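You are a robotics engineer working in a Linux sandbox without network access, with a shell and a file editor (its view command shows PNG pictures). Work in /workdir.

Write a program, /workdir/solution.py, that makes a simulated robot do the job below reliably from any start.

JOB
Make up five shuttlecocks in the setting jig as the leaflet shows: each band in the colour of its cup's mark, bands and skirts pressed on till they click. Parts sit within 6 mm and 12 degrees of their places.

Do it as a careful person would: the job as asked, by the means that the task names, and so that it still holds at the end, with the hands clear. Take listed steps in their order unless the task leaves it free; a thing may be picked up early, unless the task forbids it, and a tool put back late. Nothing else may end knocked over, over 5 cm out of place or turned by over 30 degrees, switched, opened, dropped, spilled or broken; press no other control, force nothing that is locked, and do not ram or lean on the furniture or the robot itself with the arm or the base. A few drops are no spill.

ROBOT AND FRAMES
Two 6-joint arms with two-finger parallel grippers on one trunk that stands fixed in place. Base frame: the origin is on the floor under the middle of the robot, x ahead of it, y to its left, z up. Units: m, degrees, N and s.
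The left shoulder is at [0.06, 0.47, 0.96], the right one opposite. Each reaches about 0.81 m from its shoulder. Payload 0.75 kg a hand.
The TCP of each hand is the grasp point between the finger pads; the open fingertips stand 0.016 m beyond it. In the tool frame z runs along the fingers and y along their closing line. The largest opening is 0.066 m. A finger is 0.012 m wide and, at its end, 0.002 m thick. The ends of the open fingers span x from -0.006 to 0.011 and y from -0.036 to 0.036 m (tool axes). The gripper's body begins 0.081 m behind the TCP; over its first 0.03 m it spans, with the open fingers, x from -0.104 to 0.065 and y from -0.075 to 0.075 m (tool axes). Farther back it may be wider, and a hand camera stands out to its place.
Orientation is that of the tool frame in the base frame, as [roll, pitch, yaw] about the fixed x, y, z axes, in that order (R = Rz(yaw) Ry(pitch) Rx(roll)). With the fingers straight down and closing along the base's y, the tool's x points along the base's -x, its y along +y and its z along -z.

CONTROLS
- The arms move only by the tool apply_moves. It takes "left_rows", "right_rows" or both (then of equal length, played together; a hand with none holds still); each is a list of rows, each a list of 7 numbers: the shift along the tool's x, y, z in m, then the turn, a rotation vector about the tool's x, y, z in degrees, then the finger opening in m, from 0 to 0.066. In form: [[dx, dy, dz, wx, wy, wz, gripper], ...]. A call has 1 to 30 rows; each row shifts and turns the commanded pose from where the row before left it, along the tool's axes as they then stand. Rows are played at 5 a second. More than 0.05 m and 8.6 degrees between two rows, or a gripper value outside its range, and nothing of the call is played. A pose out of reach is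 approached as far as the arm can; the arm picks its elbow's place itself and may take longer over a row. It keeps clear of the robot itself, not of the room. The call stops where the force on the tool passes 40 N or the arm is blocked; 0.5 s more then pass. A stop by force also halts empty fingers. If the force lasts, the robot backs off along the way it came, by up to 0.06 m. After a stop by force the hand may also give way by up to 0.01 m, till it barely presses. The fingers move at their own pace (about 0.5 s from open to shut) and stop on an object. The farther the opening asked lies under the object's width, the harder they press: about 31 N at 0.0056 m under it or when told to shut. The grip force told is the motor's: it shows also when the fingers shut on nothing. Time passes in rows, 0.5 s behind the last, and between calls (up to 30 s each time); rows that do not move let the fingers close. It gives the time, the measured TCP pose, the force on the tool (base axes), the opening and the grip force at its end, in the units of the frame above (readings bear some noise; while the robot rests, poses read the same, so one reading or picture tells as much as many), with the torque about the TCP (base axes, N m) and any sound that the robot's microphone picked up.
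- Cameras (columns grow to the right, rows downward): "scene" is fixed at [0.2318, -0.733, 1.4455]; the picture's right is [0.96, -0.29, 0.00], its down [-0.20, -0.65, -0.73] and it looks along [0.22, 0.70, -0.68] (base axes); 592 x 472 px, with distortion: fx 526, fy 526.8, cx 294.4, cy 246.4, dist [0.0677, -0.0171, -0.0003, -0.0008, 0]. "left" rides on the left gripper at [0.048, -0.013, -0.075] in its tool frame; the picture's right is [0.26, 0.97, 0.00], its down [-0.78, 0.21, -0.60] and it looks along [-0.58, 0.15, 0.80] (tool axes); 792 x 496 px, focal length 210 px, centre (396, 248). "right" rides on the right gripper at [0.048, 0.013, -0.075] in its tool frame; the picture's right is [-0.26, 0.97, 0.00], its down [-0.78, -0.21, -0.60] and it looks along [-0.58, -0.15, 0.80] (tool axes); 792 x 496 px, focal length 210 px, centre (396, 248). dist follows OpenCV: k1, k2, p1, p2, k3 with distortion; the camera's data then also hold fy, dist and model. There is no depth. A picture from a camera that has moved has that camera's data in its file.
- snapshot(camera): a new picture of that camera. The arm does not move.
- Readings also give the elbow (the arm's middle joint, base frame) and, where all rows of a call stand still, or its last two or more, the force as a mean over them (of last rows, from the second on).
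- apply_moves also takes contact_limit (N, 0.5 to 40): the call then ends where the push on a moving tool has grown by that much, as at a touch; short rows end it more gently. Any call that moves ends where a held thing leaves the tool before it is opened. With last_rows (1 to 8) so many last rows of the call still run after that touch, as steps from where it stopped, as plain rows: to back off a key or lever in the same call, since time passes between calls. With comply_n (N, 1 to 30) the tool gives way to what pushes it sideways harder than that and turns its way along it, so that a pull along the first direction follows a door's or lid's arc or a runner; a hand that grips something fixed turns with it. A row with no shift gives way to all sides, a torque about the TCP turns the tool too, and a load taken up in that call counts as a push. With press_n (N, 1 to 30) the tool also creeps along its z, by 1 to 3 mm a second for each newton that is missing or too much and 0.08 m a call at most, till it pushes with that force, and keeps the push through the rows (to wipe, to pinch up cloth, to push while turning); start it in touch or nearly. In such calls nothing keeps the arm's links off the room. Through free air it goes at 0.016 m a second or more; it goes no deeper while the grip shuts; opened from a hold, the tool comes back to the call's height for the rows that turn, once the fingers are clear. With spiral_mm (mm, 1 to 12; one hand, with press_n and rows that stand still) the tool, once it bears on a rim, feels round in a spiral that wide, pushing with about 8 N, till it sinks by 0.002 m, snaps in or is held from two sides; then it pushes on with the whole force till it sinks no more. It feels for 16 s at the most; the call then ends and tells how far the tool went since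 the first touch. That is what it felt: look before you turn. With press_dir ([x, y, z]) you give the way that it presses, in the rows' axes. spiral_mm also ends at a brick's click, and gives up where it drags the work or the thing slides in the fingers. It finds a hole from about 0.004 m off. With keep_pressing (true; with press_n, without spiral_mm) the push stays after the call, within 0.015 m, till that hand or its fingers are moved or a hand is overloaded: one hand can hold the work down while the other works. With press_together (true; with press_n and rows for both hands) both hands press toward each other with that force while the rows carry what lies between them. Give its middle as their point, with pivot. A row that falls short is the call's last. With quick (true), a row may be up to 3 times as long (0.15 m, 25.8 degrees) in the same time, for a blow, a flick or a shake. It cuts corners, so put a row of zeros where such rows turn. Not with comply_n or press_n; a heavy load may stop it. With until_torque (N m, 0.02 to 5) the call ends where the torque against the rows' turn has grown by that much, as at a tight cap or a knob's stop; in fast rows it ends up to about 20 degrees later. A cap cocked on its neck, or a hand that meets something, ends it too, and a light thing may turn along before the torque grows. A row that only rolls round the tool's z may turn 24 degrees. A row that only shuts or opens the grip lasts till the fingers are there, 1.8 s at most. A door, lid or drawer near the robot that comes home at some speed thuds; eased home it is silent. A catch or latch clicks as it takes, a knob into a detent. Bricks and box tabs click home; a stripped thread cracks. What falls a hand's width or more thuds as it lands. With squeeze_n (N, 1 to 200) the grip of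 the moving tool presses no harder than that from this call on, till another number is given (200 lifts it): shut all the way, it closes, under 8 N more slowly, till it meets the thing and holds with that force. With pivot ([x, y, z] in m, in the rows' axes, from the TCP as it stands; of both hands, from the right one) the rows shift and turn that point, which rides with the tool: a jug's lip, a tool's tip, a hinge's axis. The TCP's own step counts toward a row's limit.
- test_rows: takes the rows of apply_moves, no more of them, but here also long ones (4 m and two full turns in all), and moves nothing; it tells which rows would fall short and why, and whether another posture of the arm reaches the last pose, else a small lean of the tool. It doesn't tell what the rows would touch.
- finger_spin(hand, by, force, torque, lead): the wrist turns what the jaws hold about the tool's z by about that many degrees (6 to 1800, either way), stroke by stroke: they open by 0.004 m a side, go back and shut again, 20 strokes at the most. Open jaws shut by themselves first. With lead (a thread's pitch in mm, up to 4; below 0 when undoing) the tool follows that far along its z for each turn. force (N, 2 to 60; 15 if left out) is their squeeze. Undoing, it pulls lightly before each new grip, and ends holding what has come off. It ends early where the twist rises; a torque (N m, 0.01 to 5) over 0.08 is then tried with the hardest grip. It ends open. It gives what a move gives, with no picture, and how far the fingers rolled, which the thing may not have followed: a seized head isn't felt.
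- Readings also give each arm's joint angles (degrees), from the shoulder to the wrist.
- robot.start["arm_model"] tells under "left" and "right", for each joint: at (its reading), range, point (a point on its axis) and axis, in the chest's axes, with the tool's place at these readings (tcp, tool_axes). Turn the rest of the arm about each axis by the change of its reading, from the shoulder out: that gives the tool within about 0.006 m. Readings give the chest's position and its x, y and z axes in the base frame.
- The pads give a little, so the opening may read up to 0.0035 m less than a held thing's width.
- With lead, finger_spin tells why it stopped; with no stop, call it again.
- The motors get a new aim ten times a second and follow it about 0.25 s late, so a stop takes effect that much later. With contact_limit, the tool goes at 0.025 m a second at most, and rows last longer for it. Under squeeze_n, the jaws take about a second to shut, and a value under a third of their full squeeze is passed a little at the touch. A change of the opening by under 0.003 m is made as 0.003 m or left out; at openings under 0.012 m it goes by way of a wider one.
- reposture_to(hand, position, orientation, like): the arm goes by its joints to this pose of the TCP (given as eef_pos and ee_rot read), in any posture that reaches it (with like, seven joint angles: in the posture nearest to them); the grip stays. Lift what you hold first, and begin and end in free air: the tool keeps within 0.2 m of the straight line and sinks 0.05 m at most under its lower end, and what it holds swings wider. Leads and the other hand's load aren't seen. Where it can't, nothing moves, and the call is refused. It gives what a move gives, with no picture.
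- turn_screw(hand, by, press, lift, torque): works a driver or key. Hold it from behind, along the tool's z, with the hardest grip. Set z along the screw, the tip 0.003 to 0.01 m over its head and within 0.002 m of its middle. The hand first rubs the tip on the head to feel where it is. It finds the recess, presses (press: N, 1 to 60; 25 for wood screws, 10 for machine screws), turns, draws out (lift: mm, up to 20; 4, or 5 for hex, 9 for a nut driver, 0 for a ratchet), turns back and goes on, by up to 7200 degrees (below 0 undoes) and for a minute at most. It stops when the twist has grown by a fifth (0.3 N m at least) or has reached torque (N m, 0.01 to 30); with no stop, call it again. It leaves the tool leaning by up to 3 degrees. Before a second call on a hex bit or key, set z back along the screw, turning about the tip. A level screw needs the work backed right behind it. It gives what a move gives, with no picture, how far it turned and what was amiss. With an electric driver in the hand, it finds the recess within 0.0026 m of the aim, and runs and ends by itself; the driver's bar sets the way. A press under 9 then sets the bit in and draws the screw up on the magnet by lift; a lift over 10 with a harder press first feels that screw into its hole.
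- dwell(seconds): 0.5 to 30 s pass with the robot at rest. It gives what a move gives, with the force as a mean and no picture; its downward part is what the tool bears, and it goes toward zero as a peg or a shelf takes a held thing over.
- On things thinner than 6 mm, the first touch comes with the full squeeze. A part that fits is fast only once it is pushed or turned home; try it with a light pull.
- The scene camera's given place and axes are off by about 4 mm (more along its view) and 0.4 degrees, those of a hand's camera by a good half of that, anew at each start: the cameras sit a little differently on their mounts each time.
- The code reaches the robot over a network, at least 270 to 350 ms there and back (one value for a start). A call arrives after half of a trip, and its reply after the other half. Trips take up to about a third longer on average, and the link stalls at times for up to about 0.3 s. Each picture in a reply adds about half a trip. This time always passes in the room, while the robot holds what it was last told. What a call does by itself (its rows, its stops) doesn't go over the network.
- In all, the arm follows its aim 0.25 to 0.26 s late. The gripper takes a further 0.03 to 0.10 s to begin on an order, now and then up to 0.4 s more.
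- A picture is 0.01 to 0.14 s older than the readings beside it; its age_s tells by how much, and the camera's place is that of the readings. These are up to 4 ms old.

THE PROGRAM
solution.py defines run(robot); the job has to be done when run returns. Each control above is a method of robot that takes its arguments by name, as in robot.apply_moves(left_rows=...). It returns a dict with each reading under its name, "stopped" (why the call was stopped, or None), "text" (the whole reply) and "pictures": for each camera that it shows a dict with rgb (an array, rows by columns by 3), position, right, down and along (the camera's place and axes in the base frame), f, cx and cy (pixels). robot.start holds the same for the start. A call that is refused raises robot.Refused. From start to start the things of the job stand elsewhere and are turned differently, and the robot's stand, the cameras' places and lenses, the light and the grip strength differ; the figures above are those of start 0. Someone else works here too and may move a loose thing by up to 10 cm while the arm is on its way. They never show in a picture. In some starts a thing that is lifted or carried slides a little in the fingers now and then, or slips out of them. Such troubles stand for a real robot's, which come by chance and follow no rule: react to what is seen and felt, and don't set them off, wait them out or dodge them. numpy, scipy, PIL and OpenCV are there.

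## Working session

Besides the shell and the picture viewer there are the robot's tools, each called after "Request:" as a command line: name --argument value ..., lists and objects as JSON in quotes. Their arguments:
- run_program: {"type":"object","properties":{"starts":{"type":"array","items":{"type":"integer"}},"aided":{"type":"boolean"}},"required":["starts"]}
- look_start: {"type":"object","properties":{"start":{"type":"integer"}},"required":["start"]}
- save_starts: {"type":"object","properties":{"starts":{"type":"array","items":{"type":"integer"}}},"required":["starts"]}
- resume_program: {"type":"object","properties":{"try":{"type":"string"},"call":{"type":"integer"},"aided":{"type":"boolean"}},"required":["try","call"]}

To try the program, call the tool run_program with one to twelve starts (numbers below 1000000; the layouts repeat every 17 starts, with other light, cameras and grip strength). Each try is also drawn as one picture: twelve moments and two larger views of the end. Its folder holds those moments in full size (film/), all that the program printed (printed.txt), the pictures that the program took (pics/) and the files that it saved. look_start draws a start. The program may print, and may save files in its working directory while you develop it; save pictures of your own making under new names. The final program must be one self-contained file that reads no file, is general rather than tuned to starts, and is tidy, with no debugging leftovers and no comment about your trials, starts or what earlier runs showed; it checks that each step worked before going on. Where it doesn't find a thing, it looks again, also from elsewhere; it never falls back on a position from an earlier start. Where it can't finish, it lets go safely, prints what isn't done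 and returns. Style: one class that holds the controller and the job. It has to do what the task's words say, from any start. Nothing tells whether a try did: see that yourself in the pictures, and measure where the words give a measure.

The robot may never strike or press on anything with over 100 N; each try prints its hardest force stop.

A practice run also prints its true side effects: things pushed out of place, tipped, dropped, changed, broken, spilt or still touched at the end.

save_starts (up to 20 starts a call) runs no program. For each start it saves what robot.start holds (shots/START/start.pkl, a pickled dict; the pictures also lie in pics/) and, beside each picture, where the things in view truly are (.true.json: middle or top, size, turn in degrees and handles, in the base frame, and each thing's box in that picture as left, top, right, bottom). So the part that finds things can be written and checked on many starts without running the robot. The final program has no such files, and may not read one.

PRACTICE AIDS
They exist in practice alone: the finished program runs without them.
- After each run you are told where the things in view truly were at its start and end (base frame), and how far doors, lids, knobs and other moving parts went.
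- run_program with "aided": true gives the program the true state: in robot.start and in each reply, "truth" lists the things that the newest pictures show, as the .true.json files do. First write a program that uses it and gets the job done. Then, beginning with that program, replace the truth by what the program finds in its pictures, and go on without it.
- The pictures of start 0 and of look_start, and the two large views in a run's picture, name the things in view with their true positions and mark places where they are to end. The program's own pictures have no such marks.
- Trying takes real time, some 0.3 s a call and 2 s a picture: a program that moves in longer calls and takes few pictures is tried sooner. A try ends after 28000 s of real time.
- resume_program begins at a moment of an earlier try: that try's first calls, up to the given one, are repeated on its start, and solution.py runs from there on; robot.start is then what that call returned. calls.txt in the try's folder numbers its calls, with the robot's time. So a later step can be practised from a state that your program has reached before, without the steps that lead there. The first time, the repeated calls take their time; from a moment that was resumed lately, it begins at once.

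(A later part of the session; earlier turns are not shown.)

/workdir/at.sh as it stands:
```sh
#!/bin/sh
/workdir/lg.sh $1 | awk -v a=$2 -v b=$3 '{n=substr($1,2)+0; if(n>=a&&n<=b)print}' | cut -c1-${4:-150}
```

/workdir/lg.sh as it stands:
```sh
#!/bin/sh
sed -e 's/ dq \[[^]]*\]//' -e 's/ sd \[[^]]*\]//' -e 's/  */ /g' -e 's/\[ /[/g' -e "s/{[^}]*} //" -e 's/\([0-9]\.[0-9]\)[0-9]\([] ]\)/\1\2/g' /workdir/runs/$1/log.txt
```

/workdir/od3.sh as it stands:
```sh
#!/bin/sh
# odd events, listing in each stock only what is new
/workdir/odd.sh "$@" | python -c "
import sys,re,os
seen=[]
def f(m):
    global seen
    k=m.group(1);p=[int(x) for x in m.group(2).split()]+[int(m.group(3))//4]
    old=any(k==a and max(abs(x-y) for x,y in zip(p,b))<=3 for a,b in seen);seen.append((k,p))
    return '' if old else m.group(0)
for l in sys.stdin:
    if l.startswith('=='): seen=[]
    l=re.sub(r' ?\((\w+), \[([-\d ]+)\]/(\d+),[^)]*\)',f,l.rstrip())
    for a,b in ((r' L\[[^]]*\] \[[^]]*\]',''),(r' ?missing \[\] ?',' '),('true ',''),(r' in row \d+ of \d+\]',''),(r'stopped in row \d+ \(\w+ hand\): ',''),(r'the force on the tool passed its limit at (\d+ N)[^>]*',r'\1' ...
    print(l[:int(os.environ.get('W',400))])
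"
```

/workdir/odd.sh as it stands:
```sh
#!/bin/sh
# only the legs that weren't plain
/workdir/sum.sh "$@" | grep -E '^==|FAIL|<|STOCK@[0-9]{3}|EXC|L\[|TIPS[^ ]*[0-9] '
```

View /workdir/pics/a.png

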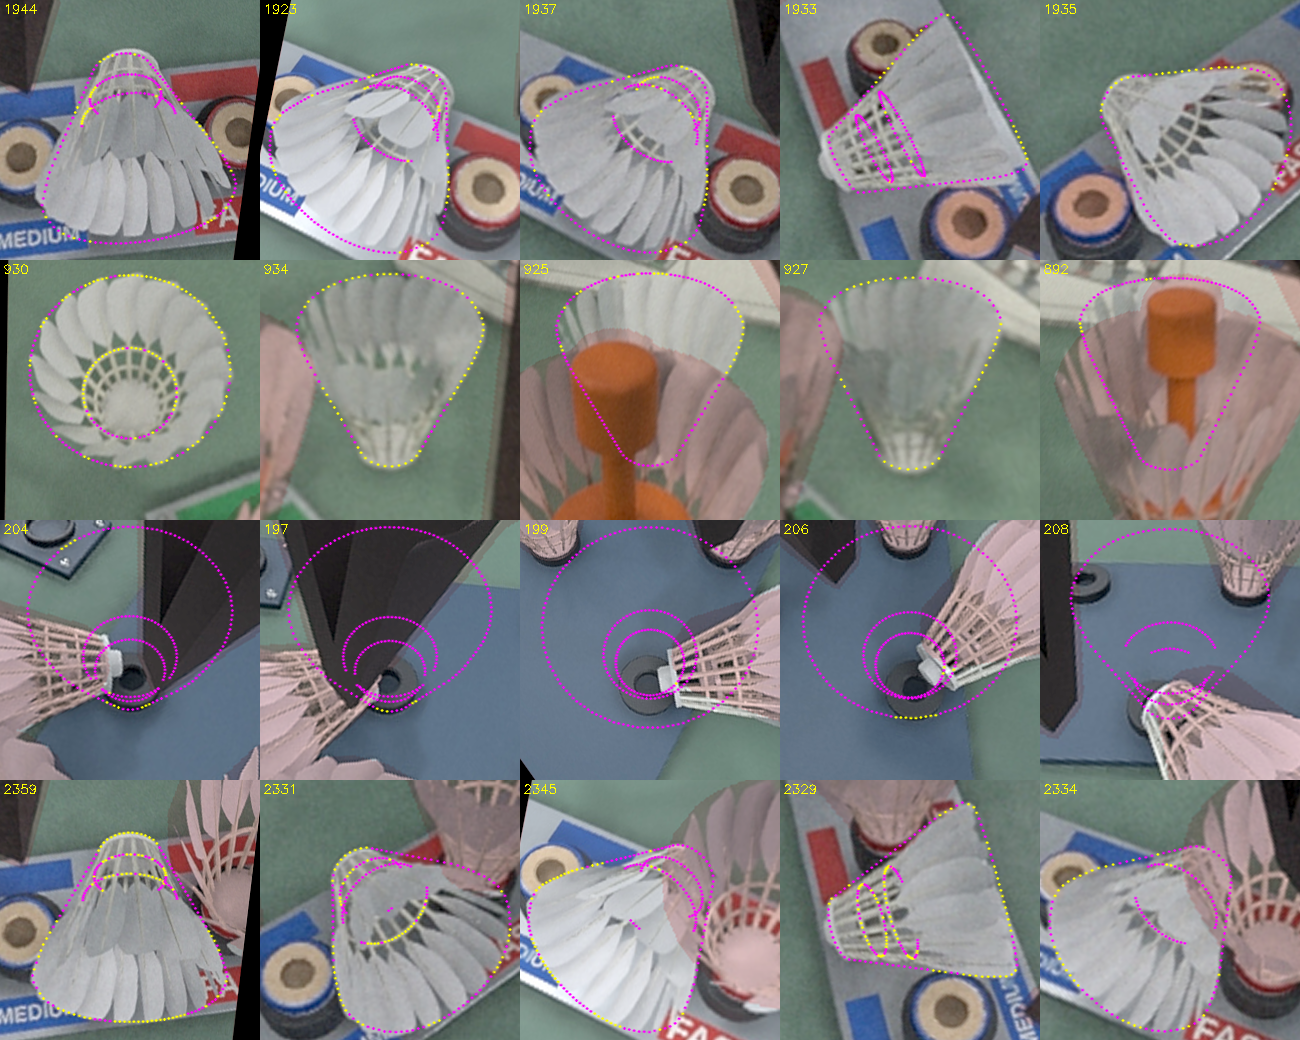

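```bash
cd /workdir; W=200 ./od3.sh 031_start151 031_start153 031_start157; ./at.sh 031_start154 284 289 150
```

```text
== 031_start151
228 L cork [0 168 6] g8 >1 <245 DROPPED> FAILED T[0. 0. 0.3]/2 S@283 (cork, [130 104 8]/0, [0 0 0]/2)
283 R cork [0 72 6] g8 >2 <295 DROPPED> FAILED S@337 (cork, [60 44 22]/180)
395 R cork [60 44 22]/180 g146 >[57 -388 12] q0.2 P-1.2/3 ok T[-3. -0.7 0.1]/84
431 R cork [54 -392 11]/91 g40 >[0 24 6] <444 DROPPED> FAILED S@509 no-cork S@571 no-cork S@633 no-cork S@699 no-cork S@730 (cork, [9 -366 9]/82, [0 -0 0]/81)
730 R cork [9 -366 9]/82 g100 >[220 -298 12] q0.8 SLID P-0.9/3 ok T[1. 3.3 -0.9]/81
819 R band red [0 -266 16] g8 >2 <831 the held thing left the tool]> FAILED S@866 (band, [134 -17 21]/92, [-0 0 1]/90)
866 R band red [134 -17 21]/92 g100 >[220 -382 12] q0.7 P-1.8/3 FAILED S@935 (band, [216 -392 0]/0, [0 1 0]/180)
935 R band red [216 -392 0] g8 >2 <946 DROPPED> FAILED S@980 (band, [228 -351 0]/0, [0 1 0]/180)
980 R band red [228 -351 0] g8 >2 q0.6 P-0.6/27 ok TIPS0.1/27 R16 FAILED T[0. 0. 0.1]/180 S@1072 (band, [130 20 25]/0, [0 0 0]/180) TIPS0.2/27 R15 FAILED T[0. 0. 0.1]/180 S@1134 
1230 R band green [0 -170 16] g0 >4 <1240 DROPPED> FAILED S@1274 (band, [73 -152 0]/0, [-0 -0 0]/0)
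1342 R skirt [130 20 25] g15 >4 <1355 DROPPED> FAILED S@1389 (skirt, [158 -145 18]/80)
1389 R skirt [158 -145 18]/80 g85 FAILED S@1466 (skirt, [182 -150 9]/71)
1466 R skirt [182 -150 9]/71 g85 FAILED S@1516 (skirt, [184 -154 9]/73)
1610 L skirt [155 308 7] g21 >[130 20 25] <1624 DROPPED> FAILED S@1662 (skirt, [195 217 9]/71, [0 0 -0]/72)
1662 L skirt [110 392 7] g40 >3 q0.4 SLID P-0.4/3 q0.4 SLID FAILED S@1741 (skirt, [173 -64 17]/73, [-0 0 0]/73)
1892 L skirt [195 217 9]/73 g70 >[57 25 10] q0.4 SLID P-3.9/3 q0.5 SLID ok T[0. -0.4 -1.2]/73
1953 L skirt [20 392 7] g8 >1 <1971 DROPPED> FAILED S@2005 
2124 R cone [-56 -233 0] g0 >3 <2135 DROPPED> FAILED T[-1. 3. 0.2]/3 S@2163 
== 031_start153
140 L skirt [64 276 8]/71 g48 >[155 308 7] q0.3 SLID P3.4/3 q0.3 SLID q0.3 P-0.3/3 q0.3 ok T[0. 0. 0.5]/0
302 L cork [0 72 6] g21 >2 <316 DROPPED> FAILED S@344 
461 R band red [0 -266 16] g27 >2 <475 DROPPED> FAILED S@510 (band, [40 -40 0]/0, [-0 0 0]/0)
546 R band blue [0 -218 16] g8 >3 <557 DROPPED> FAILED S@592 (band, [121 -76 18]/68, [-0 -0 1]/66)
760 L skirt [110 392 7] g40 >3 q0.4 SLID P0.1/3 q0.5 SLID FAILED S@823 (skirt, [179 -8 8]/72, [0 -0 1]/72)
887 L skirt [155 308 7] g21 >2 q0.4 SLID P-0.3/3 q0.4 SLID ok T[0. 0. 1.9]/0 TIPS-1.4/15! L20 ok T[-1. 1. 0.9]/3 S@978 
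1108 L cone [57 -24 0] g15 >1 <1122 DROPPED> FAILED T[6. 16. 3.2]/34 S@1166 (cone, [130 102 48]/34, [-0 -0 2]/34)
1255 R cone [65 -420 0] g8 >4 q0.9 P12.2/3 q0.9 P-0.6/3 ok T[0. 0. -0.8]/0
== 031_start157
92 L band green [56 74 0] g0 FAILED S@133 (band, [52 104 0]/0)
207 R cone [56 -118 0] g8 >[57 50 0] <219 DROPPED> FAILED S@254 (cone, [23 -26 21]/102, [-0 0 1]/101)
254 R cone [-54 -204 0] g8 >[57 50 0] q0.9 P-0.4/3 ok T[3. 3. 0.2]/0
411 R cork [0 120 6] g15 >4 <422 DROPPED> FAILED S@457 (cork, [3 120 6]/8, [0 -0 0]/9)
488 L band blue [0 -74 16] g21 >1 <508 DROPPED> FAILED S@550 (band, [38 42 0]/0, [-0 0 0]/180)
550 L band blue [38 42 0] g8 >1 q0.7 P-0.9/27 ok TIPS-0.8/27 L9 FAILED T[0. 0. 0.1]/180 S@658 (band, [130 104 25]/0, [0 0 0]/180) TIPS-1.2/27 L8 FAILED T[0. 0. 0.1]/180 S@726 
726 R band blue [130 104 30]/180 g117 >[59 -177 12] q0.7 P-1.0/3 FAILED S@796 (band, [65 -185 0]/0, [0 -0 0]/0)
855 R band blue [0 -218 16] g0 >3 q0.4 SLID P-4.1/3 ok TIPS0.5/27 R1 FAILED T[-1. 1. 3.1]/9 S@949 (band, [130 -64 25]/0) TIPS-1.6/27 R1 FAILED T[-1. 0. 2.1]/8 S@1014 
1014 R band blue [130 -64 30]/180 g117 FAILED S@1066 
1066 R band blue [130 -64 30]/180 g132 >[59 -177 12] q0.3 P-0.8/3 FAILED S@1136 
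1136 R band blue [63 -188 0] g0 >3 q0.4 SLID P-5.4/0 ok TIPS-0.9/27 R0 FAILED T[0. 0. 0.1]/180 S@1223 TIPS0.1/27 R16 FAILED T[0. 0. 0.1]/180 S@1286 
1286 R band blue [130 -64 30]/180 g117 >[59 -177 12] q0.6 P-1.7/3 FAILED S@1358 
1405 R band green [0 -170 16] g0 >4 <1416 DROPPED> FAILED S@1457 (band, [38 -124 0]/0, [0 0 0]/180)
1457 R band green [38 -124 0] g0 >4 q0.5 P-1.8/27 ok TIPS-0.5/27 R1 FAILED T[0. -1. 0.1]/180 S@1558 (band, [130 -148 25]/0, [0 -1 0]/180) TIPS-1.5/27 R0 FAILED T[0. 0. 0.1]/180 S@1626 
1626 R band green [130 -148 30]/180 g117 >[55 -173 12] q0.7 P-1.6/3 FAILED S@1700 (band, [51 -165 0]/0, [0 -0 0]/0)
1731 L skirt [200 392 7] g21 >[130 20 25] <1744 DROPPED> FAILED S@1790 (skirt, [151 54 8]/0)
1849 L skirt [155 308 7] g21 >[130 20 25] <1865 DROPPED> FAILED S@1909 (skirt, [186 147 9]/72, [-0 -0 0]/72)
1909 L skirt [186 147 9]/72 g70 >[57 149 10] q0.3 SLID P-1.9/3 q0.3 ok T[0. 0.4 -1.2]/73
2217 R cone [24 -26 20]/102 g117 >[220 -391 21] <2228 DROPPED> FAILED <inspection failed> S@2269 (cone, [132 -64 40]/4, [-0 -0 1]/5) (cone, [13 -28 21]/102, [0 0 0]/101)
2269 R cone [132 -64 40]/4 g8 >3 q0.9 P-0.6/3 ok T[3. 2. -0.8]/4
2302 R cone [13 -28 21]/102 g100 >[220 -228 21] <2318 DROPPED> FAILED S@2353 (cone, [213 -124 21]/102, [-0 -0 0]/101)
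2353 R cone [213 -124 21]/102 g146 >[48 -241 21] q0.6 P0.3/3 ok T[3.2 3.8 0.6]/101
[284] look l cork pick innov [-0. -0.2 0.1] [-0. -0. 0.] 220 0.64
[284] refine cork [0. 168. 6.]/0 step [-0.6 0.6 0.7] [0.7 0.4] q 0.97/181 true [0. 0. -0.3]/0
[285] go l at [1. 167.3 42. ] err [-0.2 0.6 -0.3] top 51 w 38.2
[286] push 0 z 38.4 err [-1.6 0.7 -1.6] F [-7. 1. 3.] w 38.2
[287] push 0 z 39.0 err [0.5 -0. -0.3] F [-5. -0. -3.] w 38.2
[288] TEXT STOP ['stopped in row 1 (left hand): the force on the tool passed its limit at 40 N (the readings are from after the stop); the commanded p
[288] grip l 0 w 23.8 32.0 at [0.8 166.3 39.5]
[288] PICK FAILED
[289] grip l 36 w 35.6 0.1 at [0.8 166.3 39.5]
```

```bash
cd /workdir && ls && wc src/* && cat mk.sh
```

```text
__pycache__
at.sh
dev
lg.sh
mk.sh
od2.sh
od3.sh
odd.sh
old
pics
runs
shots
solution.py
src
start0
sum.sh
tools_truth.py
  131   648  4829 src/a_geom.py
  140  1295  8657 src/b_model.py
  321  2305 18129 src/c_vision.py
  157  1071  7267 src/d_plan.py
  263  1808 14926 src/e_core.py
  246  1987 16049 src/f_find.py
  112   876  7280 src/g_route.py
  218  1422 11672 src/h_work.py
   10    17   196 src/z_run.py
 1598 11429 89005 total
#!/bin/sh
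cd /workdir
if [ -n "$1" ]; then cat src/[a-y]_*.py dev/x_base.py dev/$1.py > solution.py; else cat src/*.py > solution.py; fi
python -m py_compile solution.py
```

```bash
cd /workdir && cat src/d_plan.py src/g_route.py
```

```text
# ---------------------------------------------------------------- heights, grasps and postures

CELL = 2
GROUND = lattice(np.arange(-160, 700, CELL), np.arange(-720, 720, CELL), 0).reshape(-1, 1440 // CELL, 3)
# The arms work within these joint angles, well away from their stops and from a straight elbow or wrist.
LOWEST, HIGHEST = np.array([(-130, -20, 27, -100, 22, -160), (130, 79.5, 138, 100, 118, 160)]) * DEG
# No command goes past these.
STOPS = np.array([(-170, -40, 20, -170, 21.5, -170), (170, 81, 150, 170, 122, 170)]) * DEG
# The travel that the shoulder has to have left for pressing.
RESERVE = 3 * DEG
SPINS = pose(axes=about_z(np.arange(0, 360, 12) * DEG))
# Prices weigh one way of doing a thing against another: one more putting down, going into the jig with a steep
# grasp, and coming within a margin of a thing, by more than an overlap in height.
RELAY_PRICE, STEEP_PRICE = 4., 12.
MARGINS = ((2, 3.5, np.inf), (2, 1.5, 30), (6, 1.5, 3), (12, 1.5, 1))


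def under(points):
    """The cells of a height map that lie under points."""
    return tuple(np.clip((points[..., axis] - GROUND[0, 0, axis]) / CELL + .5, 0, GROUND.shape[axis] - 1).astype(int)
                 for axis in (0, 1))


def heaped(heights, clouds):
    heights = heights.copy()
    for points in clouds:
        np.maximum.at(heights, under(points), points[:, 2])
    return heights


def widened(image, by):
    return cv2.dilate(image, cv2.getStructuringElement(cv2.MORPH_ELLIPSE, (2 * (by // CELL) + 1,) * 2))


def with_margins(heights):
    return [widened(heights, margin) for margin, *_ in MARGINS]


def gap(heights, points):
    return (points[..., 2] - heights[under(points)]).min(-1)


def station_heights():
    heights = np.zeros(GROUND.shape[:2], np.float32)
    for middle, half, top, *_ in PLATES:
        heights[(abs(GROUND[..., :2] - middle) <= half).all(-1)] = top + 2
    return heaped(heights, [CUP + (*cup, 0) for cup in CUPS]
                  + [kind.holder + (*seat, 0) for kind in KINDS.values() for seat in kind.seats])


def in_jig(kind, cup):
    return pose((*CUPS[cup], KINDS[kind].fitted))


def seats_for(kind):
    return [pose((*seat, KINDS[kind].seated)) for seat in KINDS[kind].seats]


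def body(part):
    return apply(part.pose, KINDS[part.kind].shape)


def middle(part):
    return apply(part.pose, KINDS[part.kind].bulk * UP)


def resting(heights, kind, spots, axes):
    """The poses of a part that is turned this way and let down with its middle over each spot."""
    places = pose(np.c_[spots, np.zeros(len(spots))], axes) @ pose(-KINDS[kind].bulk * UP)
    return lifted(places, -gap(heights, apply(places, KINDS[kind].shape[::7])))


def sits(part, place):
    """Whether a part is at a place, by a good margin."""
    half = KINDS[part.kind].height / 2 * UP
    return length(apply(part.pose, half) - apply(place, half)) < 4.2 and tilt_of(inverse(place) @ part.pose) < 10 * DEG


def strays(part):
    """Whether a part is off its tray's seats."""
    return not any(sits(part, seat) for seat in seats_for(part.kind))


def upended(kind, place):
    return place @ pose(KINDS[kind].height * UP, about_y(np.pi))


def settled(heights, seats, kind, place):
    """Rounds a measured pose off to a seat or to standing on either end, where it is close to that."""
    if tilt_of(place) > 120 * DEG:
        return upended(kind, settled(heights, seats, kind, upended(kind, place)))
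    centre = place @ pose(KINDS[kind].bulk * UP)
    if tilt_of(place) > (12 if kind == 'band' else 6) * DEG:
        return place
    seats = [seat for seat in seats if apart(seat, centre) < 2.5]
    upright = seats[0] if seats else resting(heights, kind, centre[None, :2, 3], np.eye(3))[0]
    return upright if abs(upright[2, 3] - place[2, 3]) < 4 else place


def wobble(height, axes, shifts, turns):
    """The doubt about a part that may be shifted and turned along these axes about a point of its own axis."""
    effect = np.kron(np.eye(2), axes)
    effect[:3] += np.cross(height * UP, effect[3:], axisb=0, axisc=0)
    return effect @ spread(shifts, np.multiply(turns, DEG)) @ effect.T


def contact(degrees, height, depth, width, opening, shift=0., aside=0., steepest=35, extra=0):
    """A way for the fingers to meet a part across its axis, with the tool leaning from that axis by so many degrees.

    They meet it at a height of its axis, at a depth along the tool, and come in from aside; held is its pose in the tool.
    """
    tilt, aside = degrees * DEG, aside if degrees < 0 else -aside
    held = pose((FINGERTIPS[0] + shift * np.sin(tilt), 0, depth)) @ inverse(pose(height * UP, about_y(np.pi - tilt)))
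    hand = np.r_[hand_shape(opening), hand_shape(min(width + 9, OPEN))[:2 * len(FINGER)] + aside * held[:3, 0]]
    return SimpleNamespace(held=held, height=height, width=width, opening=opening, aside=aside, hand=hand,
                           price=extra + min((degrees / 30) ** 2, 1.1 + abs(degrees) / 100), steep=abs(degrees) > steepest)


def grasp(kind, degrees):
    """Where a part is held: near its top, or at its foot if the tool comes from that end."""
    if kind == 'cork':
        return contact(degrees, 20.5, 13, 24, 38, shift=3) if abs(degrees) < 35 else contact(degrees, 14, 10, 25, 44)
    if kind == 'band':
        end = np.sign(90 - abs(degrees))
        height = 2.85 + end * np.interp(abs(np.sin(degrees * DEG)), (0, .5, .75, 1), (.55, 1.65, 1.5, .3))
        return contact(degrees, height, 13, 26.5, 38, shift=4 * end)
    if abs(degrees) > 110:
        return contact(degrees, 10, 10, 29, 50) if kind == 'skirt' else contact(degrees, 11, 10, 35, 52)
    if kind == 'skirt':
        return contact(degrees, 64, 7, 61, OPEN, aside=17 * (abs(degrees) < 50), steepest=45)
    return contact(degrees, 62, 11, 16, 40, steepest=50)


TILTS = [0] + [side * degrees for degrees in (8, 15, 21, 27, 33, 40, 48, 56, 70, 85, 100, 117, 132, 146, 160)
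               for side in (1, -1)]
GRASPS = {kind: [grasp(kind, degrees) for degrees in TILTS] for kind in KINDS}
# A cork that lies on a rim leaves room only for the very tips.
GRASPS['cork'] += [contact(degrees, 15, 14.5, 25, 40, extra=6) for degrees in TILTS if 35 < abs(degrees) < 110]
# A lying cone can also be taken by its neck, which stands clear of the table.
GRASPS['cone'] += [contact(degrees, 33, 12, 7, 20) for degrees in TILTS if 50 < abs(degrees) < 125]
# The fingertips press a band on its upper edge, and a skirt from within its rim.
PRESSES = {'band': [contact(degrees, 5.7, 16, 14, 23) for degrees in TILTS if abs(degrees) < 50],
           'skirt': [contact(degrees, 67, -4, 15, 40) for degrees in TILTS if abs(degrees) < 50]}


def strain(joints):
    """How awkward postures are, such as with the wrist low over the robot's base; infinite where an arm isn't to go."""
    room = np.minimum(joints - LOWEST, HIGHEST - joints).min(-1)
    _, _, elbow, roll, _, spin = np.moveaxis(joints / DEG, -1, 0)
    price = (28 / elbow) ** 4 + (roll / 50) ** 2 + (spin / 90) ** 2 + .4 * np.exp(-abs(room) / (4 * DEG))
    wrist = forward(joints) @ (0, 0, -HAND, 1)
    return np.where(room > 0, price + 8 * ((wrist[..., 0] < 175) & (wrist[..., 2] < 5)), np.inf)


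FULL_JIG = [apply(in_jig(kind, cup), KINDS[kind].shape) for kind, cup in STEPS]

    # ------------------------------------------------------------ choosing the part, the arm and the grasp

    def loose(self, kind=None):
        return [part for part in self.parts if part.cup is None and kind in (None, part.kind)]

    def others(self, *parts):
        return [other for other in self.parts if not any(other is part for part in parts)]

    def heights(self, *without):
        """The height map of the station and all parts but the given ones."""
        return heaped(self.ground, map(body, self.others(*without)))

    def seats(self, kind):
        """The places made for a kind of part: on its tray, and in the cups that are ready for it."""
        return seats_for(kind) + [in_jig(kind, cup) for cup in range(len(CUPS)) if self.next_for(cup) == kind]

    def prices(self, grasps, place, maps, reserve=0.):
        """What it costs each arm to hold a part at a pose with each grasp, and the tool's best pose for that."""
        tools = place @ SPINS @ inverse([grasp.held for grasp in grasps])[:, None]
        price = np.array([strain(self.joints_for(arm, tools) + (0, reserve, 0, 0, 0, 0))
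                          + .1 * strain(self.joints_for(arm, lifted(tools, 70)) + (0, 0, 12 * DEG, 0, 0, 0))
                          for arm in self.arms])
        slant = abs(tools[..., 2, 1])
        price += np.where((slant < .75) & (tools[..., 2, 2] < -.3), (slant / .2) ** 2, np.inf)
        for failure in self.failures:
            price += 3 * (abs((tools - failure) * (1, 1, 1, .01)).max((-2, -1)) < .2)
        for number, grasp in enumerate(grasps):
            possible = np.isfinite(price[:, number]).any(0)
            points = apply(tools[number, possible], grasp.hand)
            below, wary = under(points), np.clip((6 - grasp.hand[:, 2]) / 30, 0, 1)
            for (margin, overlap, penalty), heights in zip(MARGINS, maps):
                tight = (points[..., 2] - margin * wary - heights[below]).min(1) < -overlap
                price[:, number, possible] += np.where(tight, penalty, 0)
            price[:, number] += grasp.price
        return price.min(2), tools[np.arange(len(grasps)), price.argmin(2)]

    def free_places(self, kind, lying):
        """Where a part may be put down for a while: upright, and on request also on its side."""
        spots = np.r_[lattice(57, np.arange(-400, 260, 25)), lattice((140, 220), (-240, -310, -380))]
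        spots = spots[widened(self.heights(), 28)[under(spots)] == 0]
        places = {'cork': seats_for(kind), 'skirt': self.seats(kind)}.get(kind, list(pose(np.c_[spots, 0 * spots[:, 0]])))
        for heading, tilt in lattice(np.arange(0, 360, 45), KINDS[kind].laid) * DEG if lying else []:
            places += [place for place in resting(0 * self.ground, kind, spots[::3], about_z(heading) @ about_y(tilt))
                       if gap(self.ground, apply(place, KINDS[kind].shape)) > -1]
        others = [body(part) for part in self.others(*(arm.load for arm in self.arms))
                  if part.cup is None or self.next_for(part.cup) != kind]
        others = widened(heaped(0 * self.ground - 9, others), 6)
        return [place for place in places if gap(others, apply(place, KINDS[kind].shape)) > 0]

    def route(self, parts, cup=None):
        """The first leg of the cheapest way to bring one of the parts into a cup or, with no cup, out of the way.

        The way may lead over free places, at which the part changes hands or is taken with another grasp.
        """
        kind, grasps, legs = parts[0].kind, GRASPS[parts[0].kind], []
        steep = [STEEP_PRICE * grasp.steep for grasp in grasps]
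        below = [part for part in self.parts if cup is not None and part.cup == cup]
        maps = with_margins(heaped(self.heights(*parts[:len(parts) == 1]), FULL_JIG if cup is None else []))
        for effort, enough in enumerate((RELAY_PRICE, 5 * RELAY_PRICE, np.inf)):
            places = self.free_places(kind, lying=effort > 1) if effort else []
            relays = [self.prices(grasps, place, maps) for place in places]
            for part in parts:
                pick = self.prices(grasps, part.pose, with_margins(self.heights(part)))
                puts = [self.prices(grasps, in_jig(kind, cup or 0), with_margins(self.heights(part, *below)),
                                    RESERVE * (kind == 'band'))] + relays
                price = np.array([put[0] for put in puts])
                price[[True] + [place[2, 3] == KINDS[kind].fitted for place in places]] += steep
                ends = [cup is None and apart(place, part.pose) > 80 and abs(place[0, 3] - CUPS[0][0]) > 5
                        for place in places]
                ahead = np.array([np.inf if cup is None else 0] + [600 / apart(place, in_jig(kind, 2)) if end else np.inf for place, end in zip(places, ends)])
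                for _ in range(4):
                    holding = (price + ahead[:, None, None]).min(0)
                    ahead = np.minimum(ahead, (price + holding).min((1, 2)) + RELAY_PRICE)
                total = pick[0] + price + ahead[:, None, None] - part.pose[1, 3] / 400
                stop, side, hold = np.unravel_index(total.argmin(), total.shape)
                legs.append(SimpleNamespace(part=part, arm=self.arms[side], grasp=grasps[hold], price=total.min(),
                                            tool=pick[1][side, hold], cup=None if stop else cup,
                                            place=puts[stop][1][side, hold] @ grasps[hold].held))
            best = min(legs, key=lambda leg: leg.price)
            if best.price < enough:
                return best
        return None

    def open_route(self, parts, cup):
        """The first leg of a route or, if there is none, of moving aside a loose part that bars it."""
        leg = self.route(parts, cup)
        spots = np.array([middle(part)[:2] for part in parts] + ([] if cup is None else [CUPS[cup]]))
        for other in sorted(self.loose(), key=lambda other: length(spots - middle(other)[:2]).min())[:len(parts) + 3]:
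            aside = not leg and self.route([other])
            if aside:
                other.pose, before = aside.place, other.pose
                leg = self.route(parts, cup) and aside
                other.pose = before
        return leg

    def next_for(self, cup):
        """The kind of part that a cup needs next, if any."""
        return [*KINDS, None][sum(part.cup == cup for part in self.parts)]

    def next_leg(self, parts, cup):
        """What to move next to get one of the parts into a cup: first of all whatever is or will be in the way."""
        kind, full = parts[0].kind, with_margins(heaped(self.ground, FULL_JIG))
        room = apply(in_jig(kind, cup), KINDS[kind].shape)
        for part in filter(strays, self.loose()):
            intrudes = gap(widened(heaped(0 * self.ground, [body(part)]), 4), room) < 0
            shut_in = (kind == 'skirt' and not any(sits(part, seat) for seat in self.seats(part.kind))
                       and self.prices(GRASPS[part.kind], part.pose, full)[0].min() > 5)
            leg = (intrudes or shut_in) and self.open_route([part], cup if any(part is one for one in parts) else None)
            if leg:
                return leg
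        return self.open_route(parts, cup)
```

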